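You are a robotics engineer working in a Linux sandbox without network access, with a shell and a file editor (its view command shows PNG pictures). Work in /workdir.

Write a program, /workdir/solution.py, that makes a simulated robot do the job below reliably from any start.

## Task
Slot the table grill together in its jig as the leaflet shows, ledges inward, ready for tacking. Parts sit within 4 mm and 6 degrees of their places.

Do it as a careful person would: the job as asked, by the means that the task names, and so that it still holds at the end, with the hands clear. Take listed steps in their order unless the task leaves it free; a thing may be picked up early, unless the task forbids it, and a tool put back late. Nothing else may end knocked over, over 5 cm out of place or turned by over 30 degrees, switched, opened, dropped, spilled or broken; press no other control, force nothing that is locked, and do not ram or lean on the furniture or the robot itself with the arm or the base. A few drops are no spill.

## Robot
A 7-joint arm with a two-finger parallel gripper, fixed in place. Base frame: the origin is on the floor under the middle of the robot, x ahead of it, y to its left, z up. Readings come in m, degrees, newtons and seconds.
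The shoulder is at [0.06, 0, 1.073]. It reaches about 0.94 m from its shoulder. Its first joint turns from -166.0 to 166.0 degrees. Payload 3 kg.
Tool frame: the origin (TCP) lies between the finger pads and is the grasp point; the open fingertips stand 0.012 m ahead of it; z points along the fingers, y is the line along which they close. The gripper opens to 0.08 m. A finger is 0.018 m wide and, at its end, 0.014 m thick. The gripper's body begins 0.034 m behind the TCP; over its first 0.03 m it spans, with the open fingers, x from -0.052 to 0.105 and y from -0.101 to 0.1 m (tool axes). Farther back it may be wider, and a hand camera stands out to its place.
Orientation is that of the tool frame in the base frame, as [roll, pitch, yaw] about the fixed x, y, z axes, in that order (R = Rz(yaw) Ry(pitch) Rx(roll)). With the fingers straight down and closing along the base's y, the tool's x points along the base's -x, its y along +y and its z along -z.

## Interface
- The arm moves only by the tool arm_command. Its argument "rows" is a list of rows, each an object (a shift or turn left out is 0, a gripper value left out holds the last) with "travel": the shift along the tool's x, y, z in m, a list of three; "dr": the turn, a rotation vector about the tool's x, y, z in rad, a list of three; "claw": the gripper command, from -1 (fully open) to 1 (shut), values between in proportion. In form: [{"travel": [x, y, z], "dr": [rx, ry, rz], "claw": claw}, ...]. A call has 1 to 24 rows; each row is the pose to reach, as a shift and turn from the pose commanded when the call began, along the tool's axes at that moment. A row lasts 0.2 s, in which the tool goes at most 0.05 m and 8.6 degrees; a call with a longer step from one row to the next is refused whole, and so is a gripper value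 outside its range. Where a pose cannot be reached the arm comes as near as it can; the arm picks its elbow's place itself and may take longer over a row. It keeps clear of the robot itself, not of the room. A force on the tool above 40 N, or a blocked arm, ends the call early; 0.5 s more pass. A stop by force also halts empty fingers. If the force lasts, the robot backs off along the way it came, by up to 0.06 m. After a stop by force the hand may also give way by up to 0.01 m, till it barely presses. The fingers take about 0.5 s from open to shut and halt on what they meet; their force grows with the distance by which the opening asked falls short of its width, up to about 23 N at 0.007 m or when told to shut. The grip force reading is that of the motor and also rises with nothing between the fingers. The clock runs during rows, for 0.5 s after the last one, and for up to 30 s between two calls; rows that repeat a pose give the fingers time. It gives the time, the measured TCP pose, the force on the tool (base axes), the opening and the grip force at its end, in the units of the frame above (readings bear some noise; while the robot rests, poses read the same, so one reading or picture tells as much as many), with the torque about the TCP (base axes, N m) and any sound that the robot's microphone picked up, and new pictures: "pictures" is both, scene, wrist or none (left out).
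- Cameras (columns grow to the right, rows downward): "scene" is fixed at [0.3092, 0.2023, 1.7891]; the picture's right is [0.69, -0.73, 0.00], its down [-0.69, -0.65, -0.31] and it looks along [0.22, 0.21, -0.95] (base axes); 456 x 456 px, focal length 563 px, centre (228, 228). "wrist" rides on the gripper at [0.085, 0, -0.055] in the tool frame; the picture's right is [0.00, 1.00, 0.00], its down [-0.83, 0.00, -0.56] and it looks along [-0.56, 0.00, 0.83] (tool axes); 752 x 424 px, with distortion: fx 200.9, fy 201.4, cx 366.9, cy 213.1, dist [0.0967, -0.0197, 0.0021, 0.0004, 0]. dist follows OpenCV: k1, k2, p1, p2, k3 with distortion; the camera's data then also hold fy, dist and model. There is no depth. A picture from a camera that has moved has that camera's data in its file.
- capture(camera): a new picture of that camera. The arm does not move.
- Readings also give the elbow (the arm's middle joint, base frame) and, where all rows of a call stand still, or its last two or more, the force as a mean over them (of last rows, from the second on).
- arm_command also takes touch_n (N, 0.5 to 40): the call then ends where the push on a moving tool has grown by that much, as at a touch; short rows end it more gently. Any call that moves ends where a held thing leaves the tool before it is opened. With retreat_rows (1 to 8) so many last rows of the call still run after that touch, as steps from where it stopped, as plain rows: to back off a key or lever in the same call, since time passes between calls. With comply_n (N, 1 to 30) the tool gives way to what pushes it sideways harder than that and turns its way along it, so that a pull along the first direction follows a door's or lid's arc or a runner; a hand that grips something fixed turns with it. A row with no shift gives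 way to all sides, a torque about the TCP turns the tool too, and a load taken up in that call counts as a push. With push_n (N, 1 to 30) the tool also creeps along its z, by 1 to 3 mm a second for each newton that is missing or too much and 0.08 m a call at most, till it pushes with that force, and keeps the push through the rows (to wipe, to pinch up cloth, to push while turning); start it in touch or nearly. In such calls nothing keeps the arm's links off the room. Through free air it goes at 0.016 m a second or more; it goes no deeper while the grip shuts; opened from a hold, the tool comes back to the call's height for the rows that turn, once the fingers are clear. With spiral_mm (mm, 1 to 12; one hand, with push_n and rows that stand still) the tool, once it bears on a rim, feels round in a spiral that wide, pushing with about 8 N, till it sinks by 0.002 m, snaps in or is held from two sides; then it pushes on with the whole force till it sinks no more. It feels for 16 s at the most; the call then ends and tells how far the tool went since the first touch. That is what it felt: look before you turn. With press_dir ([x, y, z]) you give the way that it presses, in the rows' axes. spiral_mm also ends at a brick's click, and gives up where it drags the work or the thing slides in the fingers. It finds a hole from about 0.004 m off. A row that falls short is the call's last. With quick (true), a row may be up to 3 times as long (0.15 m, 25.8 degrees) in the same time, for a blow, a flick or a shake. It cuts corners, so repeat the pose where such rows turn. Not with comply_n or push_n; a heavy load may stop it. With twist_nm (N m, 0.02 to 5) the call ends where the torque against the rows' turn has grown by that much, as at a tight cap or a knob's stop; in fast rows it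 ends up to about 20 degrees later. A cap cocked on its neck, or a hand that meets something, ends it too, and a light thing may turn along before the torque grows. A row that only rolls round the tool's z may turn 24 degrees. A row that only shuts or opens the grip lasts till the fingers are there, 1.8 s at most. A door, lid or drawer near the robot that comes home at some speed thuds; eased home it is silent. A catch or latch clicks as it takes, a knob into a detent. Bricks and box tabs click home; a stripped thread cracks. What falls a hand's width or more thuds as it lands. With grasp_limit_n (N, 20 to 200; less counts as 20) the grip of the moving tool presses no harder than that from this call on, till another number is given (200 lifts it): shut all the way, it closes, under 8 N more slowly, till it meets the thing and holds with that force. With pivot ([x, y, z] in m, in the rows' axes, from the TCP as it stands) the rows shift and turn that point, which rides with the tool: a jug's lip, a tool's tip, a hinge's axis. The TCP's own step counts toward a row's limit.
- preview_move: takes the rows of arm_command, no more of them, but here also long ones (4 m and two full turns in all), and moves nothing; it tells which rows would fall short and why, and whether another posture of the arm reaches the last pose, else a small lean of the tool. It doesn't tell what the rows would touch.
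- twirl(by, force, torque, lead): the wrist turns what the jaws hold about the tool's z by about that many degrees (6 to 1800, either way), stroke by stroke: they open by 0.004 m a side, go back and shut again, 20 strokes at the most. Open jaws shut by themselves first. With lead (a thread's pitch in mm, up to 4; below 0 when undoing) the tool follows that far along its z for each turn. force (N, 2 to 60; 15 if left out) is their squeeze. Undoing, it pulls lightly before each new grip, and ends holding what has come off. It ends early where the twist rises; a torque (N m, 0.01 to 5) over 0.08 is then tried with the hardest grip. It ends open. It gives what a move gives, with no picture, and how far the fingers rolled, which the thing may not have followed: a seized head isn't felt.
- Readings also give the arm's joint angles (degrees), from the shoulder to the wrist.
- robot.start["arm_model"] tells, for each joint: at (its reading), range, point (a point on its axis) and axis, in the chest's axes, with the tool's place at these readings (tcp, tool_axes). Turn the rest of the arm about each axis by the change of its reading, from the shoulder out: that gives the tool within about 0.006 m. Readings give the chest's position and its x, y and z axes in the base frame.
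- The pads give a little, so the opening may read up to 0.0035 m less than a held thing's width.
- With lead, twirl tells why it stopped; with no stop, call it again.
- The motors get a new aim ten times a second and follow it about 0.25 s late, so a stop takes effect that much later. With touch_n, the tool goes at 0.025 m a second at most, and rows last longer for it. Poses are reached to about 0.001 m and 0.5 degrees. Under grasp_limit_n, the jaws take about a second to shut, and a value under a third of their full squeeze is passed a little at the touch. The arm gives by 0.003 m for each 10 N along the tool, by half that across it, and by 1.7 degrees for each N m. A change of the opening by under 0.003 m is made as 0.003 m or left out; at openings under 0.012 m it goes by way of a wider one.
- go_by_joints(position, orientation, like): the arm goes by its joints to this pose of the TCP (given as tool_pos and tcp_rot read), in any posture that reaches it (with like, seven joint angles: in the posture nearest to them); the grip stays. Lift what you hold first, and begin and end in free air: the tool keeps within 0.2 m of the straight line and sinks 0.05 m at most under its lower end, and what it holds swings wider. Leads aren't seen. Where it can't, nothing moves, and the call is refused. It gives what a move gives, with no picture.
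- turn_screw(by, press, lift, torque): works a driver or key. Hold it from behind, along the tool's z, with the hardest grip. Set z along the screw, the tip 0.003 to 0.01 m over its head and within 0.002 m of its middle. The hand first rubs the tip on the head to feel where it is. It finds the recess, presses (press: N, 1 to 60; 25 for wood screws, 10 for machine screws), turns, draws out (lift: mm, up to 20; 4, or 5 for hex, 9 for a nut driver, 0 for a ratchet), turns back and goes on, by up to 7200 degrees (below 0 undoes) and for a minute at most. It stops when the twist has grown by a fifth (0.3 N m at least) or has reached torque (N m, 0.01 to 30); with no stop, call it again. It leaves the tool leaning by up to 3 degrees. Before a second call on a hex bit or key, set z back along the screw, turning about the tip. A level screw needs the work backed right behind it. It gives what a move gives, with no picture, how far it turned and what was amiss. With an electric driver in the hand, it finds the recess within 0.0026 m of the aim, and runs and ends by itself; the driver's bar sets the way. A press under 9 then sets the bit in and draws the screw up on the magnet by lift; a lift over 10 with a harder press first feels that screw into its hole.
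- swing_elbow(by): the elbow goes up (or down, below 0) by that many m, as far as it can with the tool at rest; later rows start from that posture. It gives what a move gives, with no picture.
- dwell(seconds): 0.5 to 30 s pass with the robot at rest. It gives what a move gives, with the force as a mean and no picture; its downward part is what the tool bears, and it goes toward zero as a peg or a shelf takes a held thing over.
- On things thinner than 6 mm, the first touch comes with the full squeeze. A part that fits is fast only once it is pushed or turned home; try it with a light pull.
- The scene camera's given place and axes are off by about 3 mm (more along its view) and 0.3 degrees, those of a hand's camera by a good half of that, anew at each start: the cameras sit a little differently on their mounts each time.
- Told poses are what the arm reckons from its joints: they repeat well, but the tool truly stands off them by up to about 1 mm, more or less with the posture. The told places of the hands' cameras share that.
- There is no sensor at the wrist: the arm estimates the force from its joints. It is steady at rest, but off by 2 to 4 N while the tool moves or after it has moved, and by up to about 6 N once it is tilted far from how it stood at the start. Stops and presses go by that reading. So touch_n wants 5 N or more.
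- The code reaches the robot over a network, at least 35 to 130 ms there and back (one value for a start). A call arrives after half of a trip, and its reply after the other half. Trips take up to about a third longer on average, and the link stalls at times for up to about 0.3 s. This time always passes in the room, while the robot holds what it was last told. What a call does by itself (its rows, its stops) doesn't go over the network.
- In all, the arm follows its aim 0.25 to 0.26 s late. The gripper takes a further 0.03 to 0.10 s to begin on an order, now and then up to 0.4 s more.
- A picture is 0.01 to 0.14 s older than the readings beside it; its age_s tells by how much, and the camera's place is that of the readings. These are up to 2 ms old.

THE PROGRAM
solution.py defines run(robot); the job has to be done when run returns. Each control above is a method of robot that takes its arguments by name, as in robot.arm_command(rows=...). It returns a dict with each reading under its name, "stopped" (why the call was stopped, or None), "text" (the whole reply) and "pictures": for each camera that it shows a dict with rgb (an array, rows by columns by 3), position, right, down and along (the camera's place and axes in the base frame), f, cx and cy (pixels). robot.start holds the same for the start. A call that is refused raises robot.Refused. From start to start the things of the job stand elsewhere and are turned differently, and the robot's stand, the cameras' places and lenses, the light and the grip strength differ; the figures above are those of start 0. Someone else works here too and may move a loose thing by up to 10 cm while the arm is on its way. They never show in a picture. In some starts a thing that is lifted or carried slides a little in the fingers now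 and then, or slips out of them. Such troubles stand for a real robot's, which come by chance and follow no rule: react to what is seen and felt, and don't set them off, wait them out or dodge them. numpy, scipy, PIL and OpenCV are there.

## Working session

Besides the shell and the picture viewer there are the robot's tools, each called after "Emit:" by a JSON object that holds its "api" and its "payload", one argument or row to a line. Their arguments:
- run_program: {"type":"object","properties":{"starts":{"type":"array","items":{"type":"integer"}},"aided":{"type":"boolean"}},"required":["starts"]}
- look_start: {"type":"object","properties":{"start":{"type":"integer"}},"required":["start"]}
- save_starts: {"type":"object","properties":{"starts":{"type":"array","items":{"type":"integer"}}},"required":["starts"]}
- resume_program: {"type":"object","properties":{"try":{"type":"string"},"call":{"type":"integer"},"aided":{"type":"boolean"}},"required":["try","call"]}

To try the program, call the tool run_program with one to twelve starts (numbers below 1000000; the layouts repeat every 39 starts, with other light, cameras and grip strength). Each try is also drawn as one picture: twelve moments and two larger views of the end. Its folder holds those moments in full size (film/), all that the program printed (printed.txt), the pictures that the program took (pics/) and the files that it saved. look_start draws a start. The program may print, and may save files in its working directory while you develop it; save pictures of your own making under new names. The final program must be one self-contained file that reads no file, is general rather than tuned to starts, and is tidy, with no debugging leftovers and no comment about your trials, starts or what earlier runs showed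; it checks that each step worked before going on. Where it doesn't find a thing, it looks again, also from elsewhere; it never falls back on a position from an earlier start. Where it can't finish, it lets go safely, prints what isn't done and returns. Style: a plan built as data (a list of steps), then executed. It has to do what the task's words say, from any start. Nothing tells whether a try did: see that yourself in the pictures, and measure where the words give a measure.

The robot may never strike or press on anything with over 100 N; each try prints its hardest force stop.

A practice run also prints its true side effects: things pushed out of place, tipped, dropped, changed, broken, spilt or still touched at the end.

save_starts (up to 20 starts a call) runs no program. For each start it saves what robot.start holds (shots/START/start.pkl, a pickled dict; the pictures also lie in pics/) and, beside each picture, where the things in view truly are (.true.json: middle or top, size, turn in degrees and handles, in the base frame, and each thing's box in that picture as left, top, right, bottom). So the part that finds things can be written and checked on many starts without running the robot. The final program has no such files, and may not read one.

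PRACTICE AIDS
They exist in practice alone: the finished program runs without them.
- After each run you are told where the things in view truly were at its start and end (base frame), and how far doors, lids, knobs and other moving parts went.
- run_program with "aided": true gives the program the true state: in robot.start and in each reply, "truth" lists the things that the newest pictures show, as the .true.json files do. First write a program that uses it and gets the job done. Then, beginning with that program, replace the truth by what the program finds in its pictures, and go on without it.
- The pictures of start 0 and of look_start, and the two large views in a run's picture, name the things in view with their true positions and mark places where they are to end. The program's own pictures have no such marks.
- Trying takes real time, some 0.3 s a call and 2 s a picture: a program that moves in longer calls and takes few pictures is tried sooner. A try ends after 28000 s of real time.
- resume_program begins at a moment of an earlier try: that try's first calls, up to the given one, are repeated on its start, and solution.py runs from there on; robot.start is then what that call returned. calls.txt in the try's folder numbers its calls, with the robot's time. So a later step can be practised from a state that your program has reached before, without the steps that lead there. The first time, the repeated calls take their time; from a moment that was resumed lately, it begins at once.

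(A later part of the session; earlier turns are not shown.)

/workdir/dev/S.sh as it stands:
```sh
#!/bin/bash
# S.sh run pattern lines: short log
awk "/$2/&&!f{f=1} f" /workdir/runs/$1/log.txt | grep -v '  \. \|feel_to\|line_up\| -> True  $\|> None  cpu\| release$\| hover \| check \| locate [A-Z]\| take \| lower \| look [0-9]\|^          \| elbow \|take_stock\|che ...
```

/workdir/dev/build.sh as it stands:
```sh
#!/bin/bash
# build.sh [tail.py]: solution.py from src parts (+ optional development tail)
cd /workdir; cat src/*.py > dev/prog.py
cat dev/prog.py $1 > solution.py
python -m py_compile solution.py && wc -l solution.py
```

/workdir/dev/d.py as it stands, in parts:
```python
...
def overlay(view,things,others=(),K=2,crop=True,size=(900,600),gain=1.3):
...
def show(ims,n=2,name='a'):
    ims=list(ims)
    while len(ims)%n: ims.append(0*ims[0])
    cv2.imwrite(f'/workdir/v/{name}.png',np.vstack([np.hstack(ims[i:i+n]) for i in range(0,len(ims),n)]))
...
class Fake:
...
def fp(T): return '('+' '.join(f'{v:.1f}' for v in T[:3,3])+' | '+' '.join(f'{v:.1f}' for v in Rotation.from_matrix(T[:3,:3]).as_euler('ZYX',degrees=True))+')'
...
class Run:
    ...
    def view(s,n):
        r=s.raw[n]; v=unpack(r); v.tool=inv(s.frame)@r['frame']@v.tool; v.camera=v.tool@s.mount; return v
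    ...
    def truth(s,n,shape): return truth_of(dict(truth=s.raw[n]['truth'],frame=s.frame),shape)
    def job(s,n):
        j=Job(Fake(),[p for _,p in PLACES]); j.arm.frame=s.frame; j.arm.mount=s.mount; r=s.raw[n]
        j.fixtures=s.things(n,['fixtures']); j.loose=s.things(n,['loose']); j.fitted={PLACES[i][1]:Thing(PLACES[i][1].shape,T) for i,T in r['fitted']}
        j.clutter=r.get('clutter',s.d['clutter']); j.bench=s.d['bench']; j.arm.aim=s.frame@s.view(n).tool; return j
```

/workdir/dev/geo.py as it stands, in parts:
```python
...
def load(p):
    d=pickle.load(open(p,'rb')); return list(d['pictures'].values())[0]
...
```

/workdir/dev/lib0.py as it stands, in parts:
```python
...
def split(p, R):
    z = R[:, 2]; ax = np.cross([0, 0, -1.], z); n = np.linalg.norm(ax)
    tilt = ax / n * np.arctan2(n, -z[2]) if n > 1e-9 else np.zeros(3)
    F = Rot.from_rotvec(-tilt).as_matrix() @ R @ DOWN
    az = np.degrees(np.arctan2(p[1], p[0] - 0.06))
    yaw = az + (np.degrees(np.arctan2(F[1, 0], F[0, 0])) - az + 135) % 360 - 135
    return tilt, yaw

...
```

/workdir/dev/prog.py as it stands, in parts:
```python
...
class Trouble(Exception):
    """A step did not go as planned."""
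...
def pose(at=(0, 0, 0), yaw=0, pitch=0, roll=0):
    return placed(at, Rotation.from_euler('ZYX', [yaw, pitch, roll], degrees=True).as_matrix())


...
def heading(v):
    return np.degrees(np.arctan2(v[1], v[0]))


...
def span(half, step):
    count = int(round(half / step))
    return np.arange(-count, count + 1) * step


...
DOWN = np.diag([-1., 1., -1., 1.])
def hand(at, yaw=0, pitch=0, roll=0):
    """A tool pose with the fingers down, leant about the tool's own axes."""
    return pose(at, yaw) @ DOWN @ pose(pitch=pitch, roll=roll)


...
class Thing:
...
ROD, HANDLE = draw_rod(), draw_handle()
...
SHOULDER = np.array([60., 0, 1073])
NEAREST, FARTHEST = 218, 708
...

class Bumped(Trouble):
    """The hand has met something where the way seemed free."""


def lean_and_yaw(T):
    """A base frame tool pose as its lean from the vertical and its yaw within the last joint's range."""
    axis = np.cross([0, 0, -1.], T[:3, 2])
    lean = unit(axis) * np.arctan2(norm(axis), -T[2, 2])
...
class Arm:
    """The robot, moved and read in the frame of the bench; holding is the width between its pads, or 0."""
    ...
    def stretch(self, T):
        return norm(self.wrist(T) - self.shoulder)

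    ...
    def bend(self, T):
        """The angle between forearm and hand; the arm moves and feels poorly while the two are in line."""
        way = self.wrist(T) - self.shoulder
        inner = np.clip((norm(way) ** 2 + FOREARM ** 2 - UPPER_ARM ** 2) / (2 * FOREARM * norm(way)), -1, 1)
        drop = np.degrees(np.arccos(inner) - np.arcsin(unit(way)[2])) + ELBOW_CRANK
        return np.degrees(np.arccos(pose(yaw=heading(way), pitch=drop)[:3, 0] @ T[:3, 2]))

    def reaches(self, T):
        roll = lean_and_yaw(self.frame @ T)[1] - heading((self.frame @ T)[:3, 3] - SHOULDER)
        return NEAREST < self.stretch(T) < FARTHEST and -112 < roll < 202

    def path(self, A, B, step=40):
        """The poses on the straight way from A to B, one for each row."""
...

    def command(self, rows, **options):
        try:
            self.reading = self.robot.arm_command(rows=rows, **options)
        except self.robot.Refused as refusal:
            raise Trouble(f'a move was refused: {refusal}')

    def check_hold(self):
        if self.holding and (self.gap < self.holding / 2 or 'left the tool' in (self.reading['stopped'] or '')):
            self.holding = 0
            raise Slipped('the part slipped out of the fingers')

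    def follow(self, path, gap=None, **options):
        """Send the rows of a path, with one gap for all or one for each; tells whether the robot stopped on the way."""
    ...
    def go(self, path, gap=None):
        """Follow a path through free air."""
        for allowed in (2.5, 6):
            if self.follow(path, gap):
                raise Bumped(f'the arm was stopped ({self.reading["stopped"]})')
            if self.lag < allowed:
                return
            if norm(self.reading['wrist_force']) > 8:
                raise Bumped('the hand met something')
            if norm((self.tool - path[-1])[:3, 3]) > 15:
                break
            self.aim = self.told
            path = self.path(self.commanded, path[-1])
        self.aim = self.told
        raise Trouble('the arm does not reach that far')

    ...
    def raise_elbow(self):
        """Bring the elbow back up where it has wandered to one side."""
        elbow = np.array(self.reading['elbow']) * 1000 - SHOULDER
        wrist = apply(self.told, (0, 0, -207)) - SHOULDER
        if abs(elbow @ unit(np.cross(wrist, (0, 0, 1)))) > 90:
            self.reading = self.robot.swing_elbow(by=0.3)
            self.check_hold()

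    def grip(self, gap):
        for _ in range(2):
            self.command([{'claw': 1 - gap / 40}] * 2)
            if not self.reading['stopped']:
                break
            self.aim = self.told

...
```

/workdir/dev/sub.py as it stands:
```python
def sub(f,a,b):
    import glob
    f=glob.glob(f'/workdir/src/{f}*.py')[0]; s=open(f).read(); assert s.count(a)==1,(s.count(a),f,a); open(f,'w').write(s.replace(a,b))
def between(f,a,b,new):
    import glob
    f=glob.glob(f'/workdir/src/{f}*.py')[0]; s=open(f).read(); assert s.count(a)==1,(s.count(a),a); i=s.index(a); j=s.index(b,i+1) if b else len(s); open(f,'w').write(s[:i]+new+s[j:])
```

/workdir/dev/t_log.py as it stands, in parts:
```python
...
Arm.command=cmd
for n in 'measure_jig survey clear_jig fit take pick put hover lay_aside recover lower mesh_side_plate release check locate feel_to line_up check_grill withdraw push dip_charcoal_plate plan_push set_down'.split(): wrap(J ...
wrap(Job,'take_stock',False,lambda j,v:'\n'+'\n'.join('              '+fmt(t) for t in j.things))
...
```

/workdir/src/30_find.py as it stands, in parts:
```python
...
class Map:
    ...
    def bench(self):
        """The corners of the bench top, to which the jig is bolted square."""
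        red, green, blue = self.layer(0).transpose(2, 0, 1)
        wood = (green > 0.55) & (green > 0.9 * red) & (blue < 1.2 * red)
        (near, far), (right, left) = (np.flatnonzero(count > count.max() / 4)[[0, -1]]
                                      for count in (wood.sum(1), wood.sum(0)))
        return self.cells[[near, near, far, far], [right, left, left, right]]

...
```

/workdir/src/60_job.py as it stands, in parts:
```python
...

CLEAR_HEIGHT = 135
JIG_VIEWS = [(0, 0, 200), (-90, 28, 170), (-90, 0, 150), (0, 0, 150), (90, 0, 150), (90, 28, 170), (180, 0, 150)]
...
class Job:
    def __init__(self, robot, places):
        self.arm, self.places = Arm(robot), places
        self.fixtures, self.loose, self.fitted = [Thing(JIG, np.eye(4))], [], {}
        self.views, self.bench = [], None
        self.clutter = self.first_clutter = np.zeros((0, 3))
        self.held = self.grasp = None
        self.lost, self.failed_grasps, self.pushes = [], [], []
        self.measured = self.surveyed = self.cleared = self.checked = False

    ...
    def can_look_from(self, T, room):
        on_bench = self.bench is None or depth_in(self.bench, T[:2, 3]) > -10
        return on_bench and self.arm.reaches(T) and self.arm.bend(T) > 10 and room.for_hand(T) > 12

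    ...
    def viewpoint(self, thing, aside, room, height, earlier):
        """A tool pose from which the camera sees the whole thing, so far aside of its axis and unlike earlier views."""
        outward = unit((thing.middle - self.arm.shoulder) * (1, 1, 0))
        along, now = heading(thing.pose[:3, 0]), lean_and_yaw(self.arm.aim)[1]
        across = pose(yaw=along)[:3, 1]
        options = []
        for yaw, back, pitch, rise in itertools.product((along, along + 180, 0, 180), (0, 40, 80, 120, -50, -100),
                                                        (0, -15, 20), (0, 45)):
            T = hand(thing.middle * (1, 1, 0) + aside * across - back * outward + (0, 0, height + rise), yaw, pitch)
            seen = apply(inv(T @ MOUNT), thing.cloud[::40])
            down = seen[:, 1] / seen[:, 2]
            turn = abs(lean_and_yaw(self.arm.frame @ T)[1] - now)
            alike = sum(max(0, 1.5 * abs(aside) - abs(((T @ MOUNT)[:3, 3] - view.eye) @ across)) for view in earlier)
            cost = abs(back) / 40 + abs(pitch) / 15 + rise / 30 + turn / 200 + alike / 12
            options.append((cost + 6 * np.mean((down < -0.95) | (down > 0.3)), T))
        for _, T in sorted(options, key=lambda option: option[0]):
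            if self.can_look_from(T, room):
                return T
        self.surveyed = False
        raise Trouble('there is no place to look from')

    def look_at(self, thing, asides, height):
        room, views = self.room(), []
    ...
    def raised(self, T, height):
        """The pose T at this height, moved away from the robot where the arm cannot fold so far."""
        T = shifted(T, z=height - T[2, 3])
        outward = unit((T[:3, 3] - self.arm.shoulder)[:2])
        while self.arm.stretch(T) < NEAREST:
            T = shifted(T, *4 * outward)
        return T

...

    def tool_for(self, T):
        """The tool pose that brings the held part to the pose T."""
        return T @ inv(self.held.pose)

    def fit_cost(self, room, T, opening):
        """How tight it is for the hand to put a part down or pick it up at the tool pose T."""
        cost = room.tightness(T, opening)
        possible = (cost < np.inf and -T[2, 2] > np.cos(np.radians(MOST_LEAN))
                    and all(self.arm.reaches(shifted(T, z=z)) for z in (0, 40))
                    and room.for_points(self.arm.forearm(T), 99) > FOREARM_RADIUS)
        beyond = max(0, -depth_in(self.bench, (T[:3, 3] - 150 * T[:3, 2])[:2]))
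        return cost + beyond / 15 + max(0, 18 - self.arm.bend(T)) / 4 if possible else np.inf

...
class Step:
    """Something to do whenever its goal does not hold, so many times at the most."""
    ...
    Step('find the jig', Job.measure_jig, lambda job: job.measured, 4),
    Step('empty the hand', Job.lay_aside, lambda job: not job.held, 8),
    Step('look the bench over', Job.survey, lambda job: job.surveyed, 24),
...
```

```bash
cd /workdir/dev; for r in 014_start3 020_start1 022_start16; do grep -m1 -B4 "does not reach" ../runs/$r/log.txt | cut -c1-170; done; cat resume.py | head -40; grep -n "J\b\|joint" ../src/*.py | head; python - <<'EOF'
import pickle
s=pickle.load(open('/workdir/shots/0/start.pkl','rb')); print(s.keys()); print([(j['at'],j['range']) for j in s['arm_model']['joints']] if 'joints' in s['arm_model'] else s['arm_model'])
EOF
```

```text
 394.4 c207       . 7 tool(31.5 -244.0 144.7 | 0.1 0.3 0.1) F [0.1, 0.8, -1.1] gap 79.7 0.0N J [-161, -53, 117, 100, 54, 62, -63]
 395.1 c208    look 45 tool(31.6 -243.6 144.9 | -0.1 0.2 0.0) gap 79.7
 396.9 c209       . 5 tool(121.8 -246.2 144.6 | -0.1 -0.1 0.1) F [0.5, 0.9, -2.0] gap 79.7 0.0N J [-163, -86, 91, 76, 86, 89, -59]
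 397.7 c210       . 1 tool(122.3 -246.4 144.9 | -0.1 -0.2 0.1) F [0.6, 0.9, -2.4] gap 79.7 0.1N J [-163, -86, 91, 76, 86, 89, -59]
 397.7 c210   locate !! Trouble the arm does not reach that far
1027.9 c507   feel_to -> 42.03  
1027.9 c507   release
1029.2 c508       . 2 tool(-146.8 30.0 115.6 | 112.7 0.2 -39.8) F [0.1, -1.9, -1.8] gap 13.9 0.1N J [1, 28, 45, 156, 2, -32, -123]
1031.0 c509       . 6 tool(-167.3 21.3 142.2 | 112.7 0.2 -39.7) F [0.6, -1.5, -2.3] gap 13.9 0.0N J [-7, 21, 52, 161, -3, -30, -116]
1031.0 c509   release !! Trouble the arm does not reach that far
 337.4 c135 fit END(0.0 80.0 8.0 | 180.0 0.0 0.0)s0.00
 337.4 c135  take END(4.9 195.9 50.4 | 111.0 -20.6 -97.3)s0.71 END(0.0 80.0 8.0 | 180.0 0.0 0.0)s0.00
 337.4 c135   locate END(4.9 195.9 50.4 | 111.0 -20.6 -97.3)s0.71
 339.2 c136       . 5 tool(-101.0 195.7 166.7 | 79.0 -21.4 -28.2) F [0.5, -2.7, -2.4] gap 41.8 0.1N J [134, 8, -44, 159, 22, -19, -49]
 339.2 c136   locate !! Trouble the arm does not reach that far
"""resume.py run view [extra tail] : build solution.py so that it goes on from that view of an earlier try"""
import sys,pickle,base64,zlib,subprocess,numpy as np
run,n=sys.argv[1],int(sys.argv[2]); d=pickle.load(open(f'/workdir/runs/{run}/views.pkl','rb')); r=d['views'][n]
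st={k:r[k] for k in ('frame','mount','fixtures','loose','fitted','lost')}
st.update(bench=d['bench'],clutter=np.float16(r['clutter']),first_clutter=np.float16(r['first_clutter']),surveyed='survey' not in r['stack'])
calls=[l.split() for l in open(f'/workdir/runs/{run}/calls.txt')]
call=min((c for c in calls if c[0].isdigit()),key=lambda c:abs(float(c[1])-r['t']))
tail=open('/workdir/dev/t_log.py').read()+f'''
import base64,zlib
_S=pickle.loads(zlib.decompress(base64.b64decode({base64.b64encode(zlib.compress(pickle.dumps(st)))!r})))
_init2=Job.__init__
def init2(j,*a):
    _init2(j,*a); T=lambda L:[Thing(SHAPES[t[0]],*t[1:]) for t in L]
    j.arm.frame,j.arm.mount,j.bench=_S['frame'],_S['mount'],_S['bench']; j.clutter,j.first_clutter=np.float64(_S['clutter']),np.float64(_S['first_clutter'])
    j.fixtures,j.loose,j.lost=T(_S['fixtures']),T(_S['loose']),T(_S['lost']); j.fitted={{j.places[i]:Thing(j.places[i].shape,P) for i,P in _S['fitted']}}
    j.measured=j.cleared=True; j.surveyed=_S['surveyed']
Job.__init__=init2
'''+''.join(open(f).read() if f.endswith('.py') else f+'\n' for f in sys.argv[3:])
open('/workdir/dev/t_tmp.py','w').write(tail); subprocess.run(['/workdir/dev/build.sh','dev/t_tmp.py']); print(run,'call',call,r['stack'])
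../src/40_arm.py:17:    """A base frame tool pose as its lean from the vertical and its yaw within the last joint's range."""
dict_keys(['stopped', 'text', 't', 'tool_pos', 'tcp_rot', 'wrist_force', 'wrist_torque', 'finger_gap', 'grasp_force', 'joint angles', 'elbow', 'chest position', 'chest axes', 'pictures', 'arm_model'])
{'at': [4.27, -38.33, -4.11, 156.96, -2.94, 61.29, 2.46], 'range': [[-164.0, 164.0], [-99.0, 99.0], [-164.0, 164.0], [6.0, 174.0], [-164.0, 164.0], [-33.0, 179.0], [-209.0, 119.0]], 'point': [[0.06, 0.0, 0.0], [0.06, 0.0, 0.0], [-0.1354, -0.0146, 0.2479], [-0.0706, -0.0157, 0.2989], [0.3057, -0.0038, 0.187], [0.3057, -0.0038, 0.187], [0.3936, -0.0001, 0.08]], 'axis': [[0.0, 0.0, 1.0], [-0.0745, 0.9972, 0.0], [-0.6185, -0.0462, 0.7845], [-0.0182, 0.9988, 0.0445], [0.8766, 0.0374, -0.4798], [-0.0429, 0.9991, -0.0005], [0.0006, -0.0005, -1.0]], 'slides': [False, False, False, False, False, False, False], 'tcp': [0.3937, -0.0002, -0.02], 'tool_axes': [[-1.0, 0.0, -0.0006], [0.0, 1.0, -0.0005], [0.0006, -0.0005, -1.0]]}
```

```bash
cd /workdir/dev; cat > a_.py <<'EOF'
from sub import *
sub('40','''class Bumped(Trouble):
    """The hand has met something where the way seemed free."""
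''','''class Bumped(Trouble):
    """The hand has met something where the way seemed free."""


class Wound(Trouble):
    """The arm falls short, as when a joint has run into its stop."""
''')
sub('40',"raise Trouble('the arm does not reach that far')","raise Wound('the arm does not reach that far')")
sub('40','''"""The angle between forearm and hand; the arm moves and feels poorly while the two are in line."""''',
'''"""The angle between forearm and hand, below 0 when bent backward; the arm moves and feels poorly near 0."""''')
sub('40','''        return np.degrees(np.arccos(pose(yaw=heading(way), pitch=drop)[:3, 0] @ T[:3, 2]))
''','''        ahead, aside, backward = T[:3, 2] @ pose(yaw=heading(way), pitch=drop)[:3, :3]
        return np.degrees(np.arccos(ahead)) * np.sign(0.35 * abs(aside) - backward)
''')
sub('40',"return NEAREST < self.stretch(T) < FARTHEST and -112 < roll < 202","return NEAREST < self.stretch(T) < FARTHEST and -112 < roll < 202 and self.bend(T) > -26")
sub('40','''    def grip(self, gap):''','''    def unwind(self, T):
        """Go to T by the joints, into the usual posture."""
        goal = self.frame @ T
        roll, pitch, yaw = Rotation.from_matrix(goal[:3, :3]).as_euler('xyz', degrees=True).tolist()
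        bearing = float(heading(goal[:3, 3] - SHOULDER))
        self.call(self.robot.go_by_joints, position=(goal[:3, 3] / 1000).tolist(), orientation=[roll, pitch, yaw],
                  like=[bearing, -15, 0, 140, 0, 60, bearing - float(lean_and_yaw(goal)[1])])
        self.aim = self.told
        self.check_hold()

    def grip(self, gap):''')
sub('40','''    def command(self, rows, **options):
        try:
            self.reading = self.robot.arm_command(rows=rows, **options)
        except self.robot.Refused as refusal:
            raise Trouble(f'a move was refused: {refusal}')
''','''    def call(self, control, **arguments):
        try:
            self.reading = control(**arguments)
        except self.robot.Refused as refusal:
            raise Trouble(f'a move was refused: {refusal}') from None

    def command(self, rows, **options):
        self.call(self.robot.arm_command, rows=rows, **options)
''')
sub('40',"self.reading = self.robot.swing_elbow(by=0.3)","self.call(self.robot.swing_elbow, by=0.3)")
sub('60',"self.measured = self.surveyed = self.cleared = self.checked = False","self.measured = self.surveyed = self.cleared = self.checked = self.wound = False")
sub('60','''    def tool_for(self, T):''','''    def unwind(self):
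        """Lift the hand as far as it goes and bring the arm back to its usual posture, high over the bench."""
        arm, self.wound = self.arm, False
        arm.follow(arm.path(arm.commanded, self.raised(arm.commanded, FREE_HEIGHT), 25))
        arm.unwind(self.raised(hand((-60, 0, 0)), FREE_HEIGHT))

    def tool_for(self, T):''')
sub('60',"CLEAR_HEIGHT = 135","CLEAR_HEIGHT, FREE_HEIGHT = 135, 340")
sub('60','''            self.surveyed = False

    def withdraw''','''            self.surveyed = False
        self.wound = self.measured and isinstance(trouble, Wound)

    def withdraw''')
sub('60',"""    Step('empty the hand',""","""    Step('unwind the arm', Job.unwind, lambda job: not job.wound, 12),
    Step('empty the hand',""")
EOF
python a_.py; ./build.sh; cat > b_.py <<'EOF'
from d import *
import re
E=[]
for name in ('027_start56','027_start65','026_start55','026_start49','020_start1','022_start16'):
    r=Run(name); a=Arm(Fake()); a.frame=r.frame
    for m in re.finditer(r'^ *([\d.]+) c.*\. \d+ tool\((.*?) \| (.*?)\).* J (\[.*?\])',open(r.dir+'/log.txt').read(),re.M):
        if float(m[1])<60: continue
        T=pose(np.array(m[2].split(),float),*np.array(m[3].split(),float))@inv(DOWN); J=eval(m[4]); E.append((a.bend(T),J[5],J[4],J[2]))
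E=np.array(E); print(len(E)); print(E[(E[:,1]<-8)|(E[:,0]<-12)].round(0).tolist())
print(pose((0,0,0)).shape, lean_and_yaw(a.told), a.reading['joint angles'])
EOF
python b_.py; grep -n " look 10[2-4] \| look 12[0-1] " ../runs/027_start60/log.txt | cut -c1-80;  grep -n " look 11[4-6] " ../runs/027_start59/log.txt | cut -c1-80
```

```text
2255 solution.py
1759
[[-13.0, 21.0, 94.0, -45.0], [-13.0, 22.0, 93.0, -45.0], [-16.0, 25.0, 102.0, -41.0], [-16.0, 25.0, 102.0, -41.0], [-43.0, 34.0, 112.0, -132.0], [-61.0, 34.0, 138.0, -134.0], [-60.0, 34.0, 138.0, -134.0], [-63.0, 34.0, 141.0, -137.0], [-59.0, 34.0, 137.0, -130.0], [-52.0, 35.0, 130.0, -125.0], [-48.0, 31.0, 114.0, -139.0], [-51.0, 29.0, 119.0, -141.0], [-52.0, 29.0, 120.0, -141.0], [-51.0, 29.0, 119.0, -141.0], [39.0, -20.0, 110.0, -67.0], [66.0, -32.0, 151.0, -59.0], [26.0, -32.0, 164.0, -44.0], [24.0, -32.0, 164.0, -28.0], [24.0, -32.0, 164.0, -1.0], [23.0, -32.0, 164.0, 8.0], [23.0, -32.0, 164.0, 24.0], [23.0, -32.0, 164.0, 30.0], [22.0, -32.0, 164.0, 37.0], [23.0, -32.0, 164.0, 40.0], [-2.0, -18.0, 141.0, 24.0], [-5.0, -16.0, 138.0, 20.0], [3.0, -21.0, 143.0, 30.0], [23.0, -32.0, 163.0, 47.0], [-12.0, -9.0, -2.0, 18.0], [-13.0, -10.0, -17.0, 13.0], [-14.0, -12.0, -17.0, 11.0], [-14.0, -12.0, -17.0, 11.0], [-13.0, 27.0, -101.0, -124.0], [-13.0, 27.0, -101.0, -124.0], [-14.0, -6.0, -18.0, -28.0], [-15.0, -7.0, -17.0, -28.0], [-16.0, -11.0, -17.0, -25.0], [-13.0, -8.0, -20.0, -22.0], [-13.0, -8.0, -20.0, -22.0], [-15.0, -9.0, 2.0, -29.0], [-15.0, -9.0, 2.0, -28.0], [-15.0, -9.0, 2.0, -28.0], [-15.0, -9.0, 2.0, -28.0], [-15.0, -10.0, 2.0, -27.0], [-15.0, -10.0, 2.0, -27.0], [-15.0, -9.0, 2.0, -28.0], [-15.0, -9.0, 2.0, -28.0], [-16.0, -10.0, 2.0, -28.0], [-15.0, -9.0, 2.0, -28.0], [-15.0, -9.0, 3.0, -28.0], [-15.0,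 -9.0, 3.0, -28.0], [-15.0, -9.0, 2.0, -27.0], [-15.0, -10.0, 2.0, -27.0], [-15.0, -9.0, 2.0, -28.0], [-15.0, -9.0, 2.0, -28.0], [-16.0, -10.0, 3.0, -29.0], [-13.0, -5.0, 3.0, -32.0], [-15.0, -9.0, 4.0, -28.0], [-15.0, -10.0, 4.0, -27.0], [-15.0, -9.0, 4.0, -28.0], [-15.0, -9.0, 4.0, -28.0], [-15.0, -9.0, 4.0, -28.0], [-15.0, -9.0, 4.0, -28.0], [-15.0, -9.0, 4.0, -27.0], [-15.0, -9.0, 4.0, -27.0], [-15.0, -9.0, 4.0, -28.0], [-15.0, -9.0, 4.0, -28.0], [-15.0, -9.0, 4.0, -27.0], [-15.0, -9.0, 4.0, -27.0], [-16.0, -10.0, 4.0, -28.0], [-16.0, -10.0, 4.0, -28.0], [-15.0, -9.0, 5.0, -28.0], [-16.0, -9.0, 5.0, -28.0], [-15.0, -9.0, 4.0, -28.0], [-13.0, -5.0, 5.0, -32.0], [-13.0, -6.0, 5.0, -26.0], [-13.0, -7.0, 5.0, -26.0], [-13.0, -7.0, 5.0, -26.0], [-13.0, -7.0, 5.0, -26.0], [-13.0, -6.0, 5.0, -26.0], [-13.0, -6.0, 5.0, -26.0], [-13.0, -7.0, 5.0, -26.0], [-13.0, -7.0, 5.0, -26.0], [-13.0, -7.0, 5.0, -26.0], [-13.0, -7.0, 5.0, -26.0], [-13.0, -7.0, 5.0, -26.0], [-13.0, -7.0, 5.0, -26.0], [-13.0, -7.0, 5.0, -26.0], [-13.0, -7.0, 5.0, -26.0], [-13.0, -6.0, 5.0, -25.0], [-13.0, -6.0, 5.0, -25.0], [-13.0, -7.0, 5.0, -26.0], [-13.0, -6.0, 5.0, -27.0], [-13.0, -7.0, 6.0, -26.0], [-14.0, -7.0, 6.0, -27.0], [-14.0, -7.0, 6.0, -26.0], [-13.0, -7.0, 5.0, -26.0], [-13.0, -7.0, 6.0, -25.0], [-13.0, -7.0, 6.0, -25.0], [-13.0, -7.0, 5.0, -25.0], [-13.0, -7.0, 6.0, -26.0], [-13.0, -7.0, 6.0, -26.0], [-13.0, -7.0, 6.0, -25.0], [-13.0, -7.0, 6.0, -25.0], [-13.0, -7.0, 6.0, -26.0], [-13.0, -7.0, 6.0, -26.0], [-13.0, -7.0, 6.0, -26.0], [-13.0, -7.0, 6.0, -26.0], [-13.0, -7.0, 6.0, -26.0], [-15.0, -13.0, 26.0, 58.0], [-35.0, -32.0, 11.0, 55.0], [-35.0, -32.0, 11.0, 54.0], [-35.0, -32.0, 10.0, 53.0], [-35.0, -32.0, 10.0, 53.0], [-36.0, -32.0, 2.0, 45.0], [-36.0, -32.0, 2.0, 45.0], [-33.0, -30.0, -3.0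, 52.0], [-33.0, -31.0, 9.0, -24.0], [-35.0, -33.0, 2.0, -28.0], [-21.0, -19.0, 22.0, -44.0], [-15.0, 4.0, 101.0, -17.0], [-41.0, 16.0, 150.0, -24.0], [-33.0, 11.0, 139.0, -22.0], [-16.0, -15.0, -7.0, -39.0], [-22.0, -21.0, -11.0, -33.0], [-17.0, -16.0, -9.0, -37.0], [-38.0, 21.0, -128.0, 8.0], [-33.0, 16.0, -122.0, 7.0]]
(4, 4) (array([ 0., -0.,  0.]), np.float64(0.0)) [4.3, -38.3, -4.1, 157.0, -2.9, 61.3, 2.5]
692: 845.1 c352    look 102 tool(-77.4 -183.0 144.1 | -0.0 0.2 0.2) gap 80.0
712: 873.2 c362   look 103 tool(-0.1 30.2 174.6 | 179.9 -0.1 -0.3) gap 80.0
714: 875.2 c364   look 104 tool(0.2 -29.6 174.7 | 179.9 -0.1 -0.3) gap 80.0
753: 936.4 c399  look 120 tool(-111.7 -200.0 188.9 | 134.7 9.9 0.0) gap 80.0
777: 970.0 c401   look 121 tool(-0.9 29.5 174.3 | 179.9 -0.2 -0.2) gap 80.0
795: 916.6 c403    look 114 tool(-107.7 238.0 144.8 | -0.0 0.1 -0.4) gap 80.1
813: 934.9 c410   look 115 tool(-0.6 28.9 174.1 | 179.7 -0.0 -0.4) gap 80.1
815: 936.8 c412   look 116 tool(-0.8 -31.2 173.6 | 179.7 -0.0 -0.3) gap 80.1
```

```bash
cd /workdir/dev; cat > a_.py <<'EOF'
from sub import *
sub('60',"self.arm.bend(T) > 10 and","abs(self.arm.bend(T)) > 10 and")
sub('60',"max(0, 18 - self.arm.bend(T)) / 4","max(0, 18 - abs(self.arm.bend(T))) / 4")
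EOF
python a_.py; sed -i "s/plan_push set_down'/plan_push set_down unwind'/" t_log.py; cat > t_wound.py <<'EOF'

_i3=Job.__init__
def i3(j,*a): _i3(j,*a); j.wound=True
Job.__init__=i3
EOF
python resume.py 027_start60 104 t_wound.py
```

```text
2355 solution.py
027_start60 call ['365', '875.2', 's', 'arm_command'] ['survey', 'check_grill']
```

Emit:
{"api": "resume_program", "payload": {
  "try": "027_start60",
  "call": 365,
  "aided": true
}}

```text
start 60: the program ran to its end; ended at 1910 s after 443 calls; force stops 0; side effects: none; picture: runs/028_start60/film.png
truly, at the start (base frame, m): end plate middle [0.555, 0.099, 0.798], turned 0.0 degrees; side plate middle [0.555, 0.187, 0.778], turned 0.0 degrees; grill handle middle [0.387, 0.105, 0.752], turned -42.0 degrees; end plate middle [0.555, 0.056, 0.798], turned 0.0 degrees; side plate middle [0.555, 0.144, 0.778], turned 0.0 degrees; grill handle middle [0.416, -0.178, 0.752], turned 85.0 degrees; charcoal plate middle [0.622, -0.338, 0.754], turned 175.0 degrees; grill rod middle [0.693, -0.123, 0.751], turned 170.0 degrees; grill rod middle [0.349, -0.225, 0.745], turned 91.0 degrees; grill rod middle [0.577, -0.1, 0.753], turned 82.0 degrees; grill rod middle [0.45, -0.385, 0.76], turned 0.0 degrees; grill rod middle [0.692, -0.446, 0.745], turned -15.0 degrees
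truly, at the end (base frame, m): end plate middle [0.575, -0.036, 0.8], turned -180.0 degrees; side plate middle [0.515, -0.11, 0.82], turned 90.0 degrees; grill handle middle [0.575, -0.215, 0.84], turned -90.0 degrees; end plate middle [0.575, -0.184, 0.8], turned 0.0 degrees; side plate middle [0.635, -0.11, 0.82], turned 90.0 degrees; grill handle middle [0.575, -0.005, 0.84], turned 90.0 degrees; charcoal plate middle [0.575, -0.109, 0.807], turned -90.0 degrees; grill rod middle [0.579, -0.054, 0.849], turned 0.0 degrees; grill rod middle [0.575, -0.082, 0.849], turned -180.0 degrees; grill rod middle [0.584, -0.166, 0.849], turned 0.0 degrees; grill rod middle [0.576, -0.138, 0.849], turned 0.0 degrees; grill rod middle [0.576, -0.11, 0.849], turned -180.0 degrees; leaflet middle [0.907, -0.132, 0.873], turned -90.0 degrees
fit rod 5: no rod was found
fit rod 5: no rod was found
fit rod 5: no rod was found
fit rod 5: the rod is not where it was
fit rod 5: the rod is not where it was
fit rod 5: the fingers met something on their way down
fit rod 5: the rod is not where it was
fit rod 5: the rod is not where it was
fit rod 5: the fingers missed the rod
fit rod 5: the fingers met something on their way down
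fit the right handle: the fingers met something on their way down
The grill is slotted together.
time 1910.0 cpu 303 views 171 calls 442
```

```bash
cd /workdir/dev; head -8 ../runs/028_start60/log.txt | cut -c1-150; ./S.sh 028_start60 'unwind' 80; grep "inspect ROD" ../runs/028_start60/log.txt | tail -12 | sed 's/  */ /g' | cut -c1-170
```

```text
 875.2 c0   unwind
 877.6 c1       . 9 tool(-0.1 -30.1 340.4 | 179.9 0.0 -0.2) F [0.2, 1.3, 0.3] gap 80.0 0.0N J [-2, -2, -13, 120, 0, 62, -194]
 882.7 c1   survey
 882.7 c1    check_grill
 885.9 c2        . 9 tool(-0.1 30.4 175.7 | 0.3 0.2 -0.1) F [1.1, 0.6, 0.6] gap 80.0 0.0N J [-9, 9, 0, 132, 0, 38, -8]
 886.8 c3     look 0 tool(-0.2 30.4 175.6 | 0.3 0.2 -0.0) gap 80.0
 888.0 c4        . 2 tool(0.5 -29.9 175.2 | 0.3 0.2 0.1) F [0.4, 2.0, 1.2] gap 80.0 0.2N J [-13, 10, -1, 130, 0, 39, -15]
 888.8 c5     look 1 tool(0.1 -29.7 175.1 | 0.3 0.2 -0.0) gap 80.0
875 unwind
888 inspect ROD(0 -56 109 | 0 0 0)s0.00 [v0, v1] -> ROD(6 -56 109 | 0 0 0)s0.89 NO 
945 strays ROD [-61. -15.1] [ROD(-93 -38 67 | 6 -71 0)s0.64, ROD(-93 -37 67 | 1 -69 -0)s0.64]
945 strays ROD (-10, -90) [ROD(-112 -489 5 | 0 0 0)s0.00, ROD(-120 -489 6 | 179 0 0)s0.00]
1041 strays ROD [-61. -15.1] [ROD(-92 -37 66 | 0 -69 0)s0.65, ROD(-94 -38 67 | 6 -70 0)s0.62]
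1041 strays ROD (-10, -90) [ROD(-112 -489 5 | 0 0 0)s0.00, ROD(-85 -489 8 | 179 -2 0)s0.00]
1136 strays ROD [-61. -15.1] [ROD(-94 -38 67 | 6 -71 -0)s0.64, ROD(-95 -37 67 | 6 -71 0)s0.62]
1136 strays ROD (-10, -90) [ROD(186 -193 5 | 90 0 0)s0.06, ROD(-89 -489 6 | 179 0 0)s0.00]
1232 strays ROD [-61. -15.1] [ROD(-94 -38 67 | 4 -70 -0)s0.73, ROD(-94 -38 67 | 5 -70 -0)s0.67]
1257 strays ROD [-84 -39.4] [ROD(-155 -142 6 | -91 0 0)s0.08, ROD(-156 -142 5 | -92 0 -0)s0.08]
1257 locate !! the rod is not where it was
1313 strays ROD [-84 -39.3] [ROD(-85 -39 71 | -4 -66 0)s0.68, ROD(-83 -39 74 | -7 -65 0)s0.60]
1336 strays ROD [-85 -39.1] [ROD(-147 -131 20 | -84 -12 0)s0.09, ROD(-153 -143 11 | 86 -4 0)s0.08]
1336 locate !! the rod is not where it was
1393 strays ROD [-85. -39.] [ROD(-85 -38 72 | 0 -68 0)s0.67, ROD(-85 -38 73 | 1 -68 -0)s0.66]
1422 strays ROD [-85 -38.9] [ROD(-45 -21 46 | 11 -30 -0)s0.40, ROD(-59 -27 46 | 7 -38 0)s0.39]
1422 pick ROD(-87 -38 76 | -5 -69 -0)s0.67 G(18 0 8 | 180 -40 0) o22 w9 a0 c12.0
1440 pick !! the fingers met something on their way down
1448 strays ROD [-87 -38.3] [ROD(-154 -74 7 | -91 -1 0)s0.10, ROD(-155 -54 6 | -86 1 0)s0.09]
1448 locate !! the rod is not where it was
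1506 strays ROD [-87 -38.2] [ROD(-85 -39 70 | -7 -65 0)s0.62, ROD(-49 -38 90 | 0 -34 -0)s0.21]
1531 strays ROD [-85 -39.2] [ROD(-48 -144 53 | -81 -36 -0)s0.02, ROD(-44 -135 69 | -81 -35 -0)s0.02]
1531 locate !! the rod is not where it was
1588 strays ROD [-85 -39.1] [ROD(-85 -39 72 | 0 -68 0)s0.65, ROD(-85 -39 72 | 0 -68 -0)s0.62]
1618 pick ROD(-89 -37 72 | -6 -70 0)s0.65 G(75 0 10 | 0 40 0) o22 w9 a0 c17.1
1638 pick !! the fingers missed the rod
1652 pick ROD(-139 -58 10 | 1 -3 -0)s0.65 G(-13 0 6 | 0 -10 0) o16 w9 a0 c2.5
1667 pick !! the fingers met something on their way down
1674 pick ROD(-134 -58 10 | 1 -3 -0)s0.65 G(10 0 9 | 0 -10 0) o16 w9 a0 c3.0
1703 put ROD(0 56 109 | 0 0 0)s0.00 10 None
1715 read_grip -> None ROD(12 0 6 | 180 -10 180)s0.00 true-seen [4 0 1. ] tilt 89 
1733 pick HANDLE(-206 231 0 | -41 0 -0)s0.52 G(19 0 14 | 0 -10 0) o40 w25 a0 c0.7
1748 STOP r 9: the arm was blocked tool(-192 217 19 | -42 -9 -0) F [1.1, 0.9, 0.7] gap 39 []
1748 pick !! the fingers met something on their way down
1757 pick HANDLE(-206 231 0 | -41 0 -0)s0.52 G(19 0 14 | 180 10 0) o40 w25 a0 c0.8
1771 put HANDLE(0 -80 89 | -90 0 0)s0.00 24 None
1778 read_grip -> None HANDLE(-22 0 10 | 0 -10 -179)s0.72 true-seen [ 0 0 0.7] tilt 0 
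1797 strays HANDLE [-168 -19.8] [HANDLE(-162 -32 4 | 152 2 5)s0.45, HANDLE(-160 -29 3 | 154 3 -3)s0.43]
1797 pick HANDLE(-162 -32 4 | 152 2 5)s0.52 G(19 0 14 | 180 10 0) o40 w25 a0 c0.8
1811 put HANDLE(0 80 89 | 90 0 0)s0.00 24 None
1818 read_grip -> None HANDLE(-23 0 12 | 0 -16 -180)s0.31 true-seen [ 0 0 -0.3] tilt 10 
1851 inspect HANDLE(0 80 89 | 90 0 0)s0.00 [v158] -> HANDLE(3 79 92 | 89 2 -10)s0.55 NO 
1855 inspect HANDLE(0 80 89 | 90 0 0)s0.00 [v158, v159, v160] -> HANDLE(2 79 92 | 88 3 -8)s0.58 NO 
1858 inspect HANDLE(0 80 89 | 90 0 0)s0.00 [v161] -> HANDLE(3 79 92 | 89 2 -10)s0.56 NO 
1863 inspect HANDLE(0 80 89 | 90 0 0)s0.00 [v161, v162, v163] -> HANDLE(3 79 93 | 89 2 -10)s0.59 NO 
1868 pick HANDLE(3 79 92 | 89 3 -11)s0.58 G(19 0 14 | 0 10 0) o40 w25 a0 c0.7
1881 put HANDLE(0 80 89 | 90 0 0)s0.00 24 None
1885 read_grip -> None HANDLE(15 0 18 | -179 11 180)s0.70 true-seen [0 0 0.3] tilt 0 
1905 inspect ROD(0 56 109 | 0 0 0)s0.00 [v168, v169] -> ROD(-6 56 107 | 0 0 0)s0.87 NO 
1908 withdraw
1457.6 c238 inspect ROD(0.0 28.0 109.0 | 0.0 0.0 0.0)s0.00 [v109, v110] -> ROD(-0.2 28.1 108.1 | -0.5 -0.7 0.0)s0.76 OK 
1539.2 c272 inspect ROD(0.0 -56.0 109.0 | 0.0 0.0 0.0)s0.00 [v125, v126] -> ROD(-2.0 -55.8 109.6 | -0.2 -0.3 0.0)s0.73 OK 
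1539.2 c272 inspect ROD(0.0 -28.0 109.0 | 0.0 0.0 0.0)s0.00 [v125, v126] -> ROD(1.0 -27.7 109.1 | -0.1 -0.8 0.0)s0.63 OK 
1539.2 c272 inspect ROD(0.0 0.0 109.0 | 0.0 0.0 0.0)s0.00 [v125, v126] -> ROD(1.2 -0.5 108.9 | -0.5 -0.5 0.0)s0.76 OK 
1539.2 c272 inspect ROD(0.0 28.0 109.0 | 0.0 0.0 0.0)s0.00 [v125, v126] -> ROD(0.0 27.9 108.6 | -0.4 -0.7 -0.0)s0.74 OK 
1726.1 c342 inspect ROD(0.0 56.0 109.0 | 0.0 0.0 0.0)s0.00 [v148] -> ROD(2.2 55.9 109.0 | -0.0 0.0 0.0)s0.85 OK 
1905.3 c439 inspect ROD(0.0 -56.0 109.0 | 0.0 0.0 0.0)s0.00 [v168, v169] -> ROD(-1.5 -56.2 108.6 | 0.2 -0.5 0.0)s0.81 OK 
1905.3 c439 inspect ROD(0.0 -28.0 109.0 | 0.0 0.0 0.0)s0.00 [v168, v169] -> ROD(0.7 -27.8 108.8 | -0.3 0.2 0.0)s0.79 OK 
1905.3 c439 inspect ROD(0.0 0.0 109.0 | 0.0 0.0 0.0)s0.00 [v168, v169] -> ROD(1.0 -0.6 108.7 | -0.4 0.7 0.0)s0.80 OK 
1905.3 c439 inspect ROD(0.0 28.0 109.0 | 0.0 0.0 0.0)s0.00 [v168, v169] -> ROD(0.0 27.6 107.5 | -0.4 -1.0 0.0)s0.81 OK 
1905.3 c439 inspect ROD(0.0 56.0 109.0 | 0.0 0.0 0.0)s0.00 [v168, v169] -> ROD(-6.0 56.3 107.6 | -0.2 -0.7 0.0)s0.87 NO 
1908.3 c441 inspect ROD(0.0 56.0 109.0 | 0.0 0.0 0.0)s0.00 [v170] -> ROD(2.5 56.0 109.0 | -0.1 -0.0 0.0)s0.85 OK 
```

```bash
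cd /workdir/dev; grep "inspect ROD(0.0 -56\|inspect ROD(0.0 56" ../runs/028_start60/log.txt ../runs/027_start60/log.txt | sed 's/  */ /g; s/.*start60.log.txt://; s/inspect ROD(0.0//; s/109.0 | 0.0 0.0 0.0)s0.00//' | cut -c1-100 | head -36; cat > b_.py <<'EOF'
from d import *
r=Run('028_start60')
for n in (0,2,60,109,168,170): print(n,[fp(T) for T in r.truth(n,ROD)])
ims=[]
for n in (168,169,170):
    v=r.view(n); rods=[Thing(ROD,pose((0,y,109))) for y in span(56,28)]
    ims.append(overlay(v,rods,K=4,size=(620,620)))
show(ims,3)
EOF
python b_.py
```

```text
 888.8 c5  -56.0  [v0, v1] -> ROD(6.0 -56.2 109.3 | -0.2 -0.5 0.0)s0.89 NO 
 891.0 c7  -56.0  [v2] -> ROD(-0.5 -56.3 109.0 | -0.1 0.0 -0.0)s0.98 OK 
 981.5 c43  -56.0  [v19, v20] -> ROD(-2.5 -56.1 109.2 | -0.0 -0.7 0.0)s0.76 OK 
1076.5 c80  -56.0  [v37, v38] -> ROD(-2.3 -56.1 109.7 | 0.0 -0.7 -0.0)s0.77 OK 
1171.3 c117  -56.0  [v55, v56] -> ROD(-2.8 -56.4 108.7 | -0.1 -0.7 0.0)s0.76 OK 
1265.6 c160  -56.0  [v75, v76] -> ROD(-2.3 -56.1 109.2 | -0.3 -0.2 -0.0)s0.77 OK 
1344.7 c193  -56.0  [v91, v92] -> ROD(-2.5 -56.4 108.6 | -0.1 -0.5 0.0)s0.76 OK 
1457.6 c238  -56.0  [v109, v110] -> ROD(-2.5 -56.0 109.4 | -0.3 -0.2 0.0)s0.77 OK 
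1539.2 c272  -56.0  [v125, v126] -> ROD(-2.0 -55.8 109.6 | -0.2 -0.3 0.0)s0.73 OK 
1726.1 c342  56.0  [v148] -> ROD(2.2 55.9 109.0 | -0.0 0.0 0.0)s0.85 OK 
1905.3 c439  -56.0  [v168, v169] -> ROD(-1.5 -56.2 108.6 | 0.2 -0.5 0.0)s0.81 OK 
1905.3 c439  56.0  [v168, v169] -> ROD(-6.0 56.3 107.6 | -0.2 -0.7 0.0)s0.87 NO 
1908.3 c441  56.0  [v170] -> ROD(2.5 56.0 109.0 | -0.1 -0.0 0.0)s0.85 OK 
 481.8 c199  -56.0  [v48] -> ROD(-0.0 -55.7 109.0 | -0.4 -0.0 0.0)s0.96 OK 
 508.6 c214  -56.0  [v51, v52] -> ROD(0.5 -55.3 110.1 | -0.6 -0.2 0.0)s0.94 OK 
 664.1 c278  -56.0  [v75, v76] -> ROD(-2.5 -55.7 108.7 | -0.1 -1.9 0.0)s0.74 OK 
 875.2 c364  -56.0  [v103, v104] -> ROD(-2.3 -56.1 109.0 | -0.1 -0.5 0.0)s0.76 OK 
 972.0 c403  -56.0  [v121, v122] -> ROD(-2.5 -56.1 109.1 | -0.1 -0.4 0.0)s0.76 OK 
1070.2 c442  -56.0  [v139, v140] -> ROD(-2.0 -56.0 109.6 | 0.1 -0.6 0.0)s0.76 OK 
1166.0 c479  -56.0  [v157, v158] -> ROD(-2.8 -56.0 109.1 | -0.1 -0.5 0.0)s0.76 OK 
1262.0 c516  -56.0  [v175, v176] -> ROD(-2.5 -56.4 108.5 | -0.1 -0.5 0.0)s0.78 OK 
1358.2 c554  -56.0  [v193, v194] -> ROD(-2.5 -56.0 109.1 | 0.0 -0.7 0.0)s0.77 OK 
1454.3 c592  -56.0  [v211, v212] -> ROD(-1.8 -55.8 109.8 | -0.0 -0.5 0.0)s0.76 OK 
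1549.1 c630  -56.0  [v229, v230] -> ROD(-2.0 -56.1 109.1 | -0.0 -0.6 0.0)s0.78 OK 
1645.6 c668  -56.0  [v247, v248] -> ROD(-2.8 -56.3 109.0 | 0.0 -0.6 0.0)s0.76 OK 
1740.4 c705  -56.0  [v265, v266] -> ROD(-2.5 -55.9 109.4 | 0.0 -0.7 -0.0)s0.77 OK 
1836.5 c743  -56.0  [v283, v284] -> ROD(-2.5 -56.3 109.0 | -0.1 -0.4 0.0)s0.78 OK 
1932.4 c780  -56.0  [v301, v302] -> ROD(-2.3 -56.0 108.9 | -0.2 -0.5 -0.0)s0.77 OK 
2028.1 c817  -56.0  [v319, v320] -> ROD(-2.3 -56.2 109.1 | -0.0 -0.6 0.0)s0.77 OK 
2123.8 c854  -56.0  [v337, v338] -> ROD(-2.5 -56.0 109.5 | -0.0 -0.6 0.0)s0.77 OK 
0 ['(-84.0 -41.3 71.5 | 179.9 0.0 0.0)', '(0.0 27.6 109.5 | 179.9 0.0 0.0)', '(1.0 -56.4 109.5 | -0.1 -0.0 -0.0)', '(-0.0 -28.4 109.5 | -0.1 -0.0 -0.0)', '(1.0 -1.4 109.5 | 179.9 0.0 0.0)']
2 ['(-84.0 -41.3 71.5 | 179.9 0.0 0.0)', '(0.0 27.6 109.5 | 179.9 0.0 0.0)', '(1.0 -56.4 109.5 | -0.1 -0.0 -0.0)', '(-0.0 -28.4 109.5 | -0.1 -0.0 -0.0)', '(1.0 -1.4 109.5 | 179.9 0.0 0.0)']
60 ['(-84.0 -41.3 71.5 | 179.9 0.0 0.0)', '(0.0 27.6 109.5 | 179.9 0.0 0.0)', '(1.0 -56.4 109.5 | -0.1 -0.0 -0.0)', '(-0.0 -28.4 109.5 | -0.1 -0.0 -0.0)', '(1.0 -1.4 109.5 | 179.9 0.0 0.0)']
109 ['(-84.0 -41.3 71.5 | 179.9 0.0 0.0)', '(0.0 27.6 109.5 | 179.9 0.0 0.0)', '(1.0 -56.4 109.5 | -0.1 -0.0 -0.0)', '(1.0 -28.4 109.5 | -0.1 -0.0 -0.0)', '(1.0 -1.4 109.5 | 179.9 0.0 0.0)']
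168 ['(4.1 55.6 109.5 | -0.1 -0.0 -0.0)', '(0.0 27.6 109.5 | 179.9 0.0 0.0)', '(9.0 -56.4 109.5 | -0.1 -0.0 -0.0)', '(1.0 -28.4 109.5 | -0.1 -0.0 -0.0)', '(1.0 -0.4 109.5 | 179.9 0.0 0.0)']
170 ['(4.1 55.6 109.5 | -0.1 -0.0 -0.0)', '(0.0 27.6 109.5 | 179.9 0.0 0.0)', '(9.0 -56.4 109.5 | -0.1 -0.0 -0.0)', '(1.0 -28.4 109.5 | -0.1 -0.0 -0.0)', '(1.0 -0.4 109.5 | 179.9 0.0 0.0)']
```

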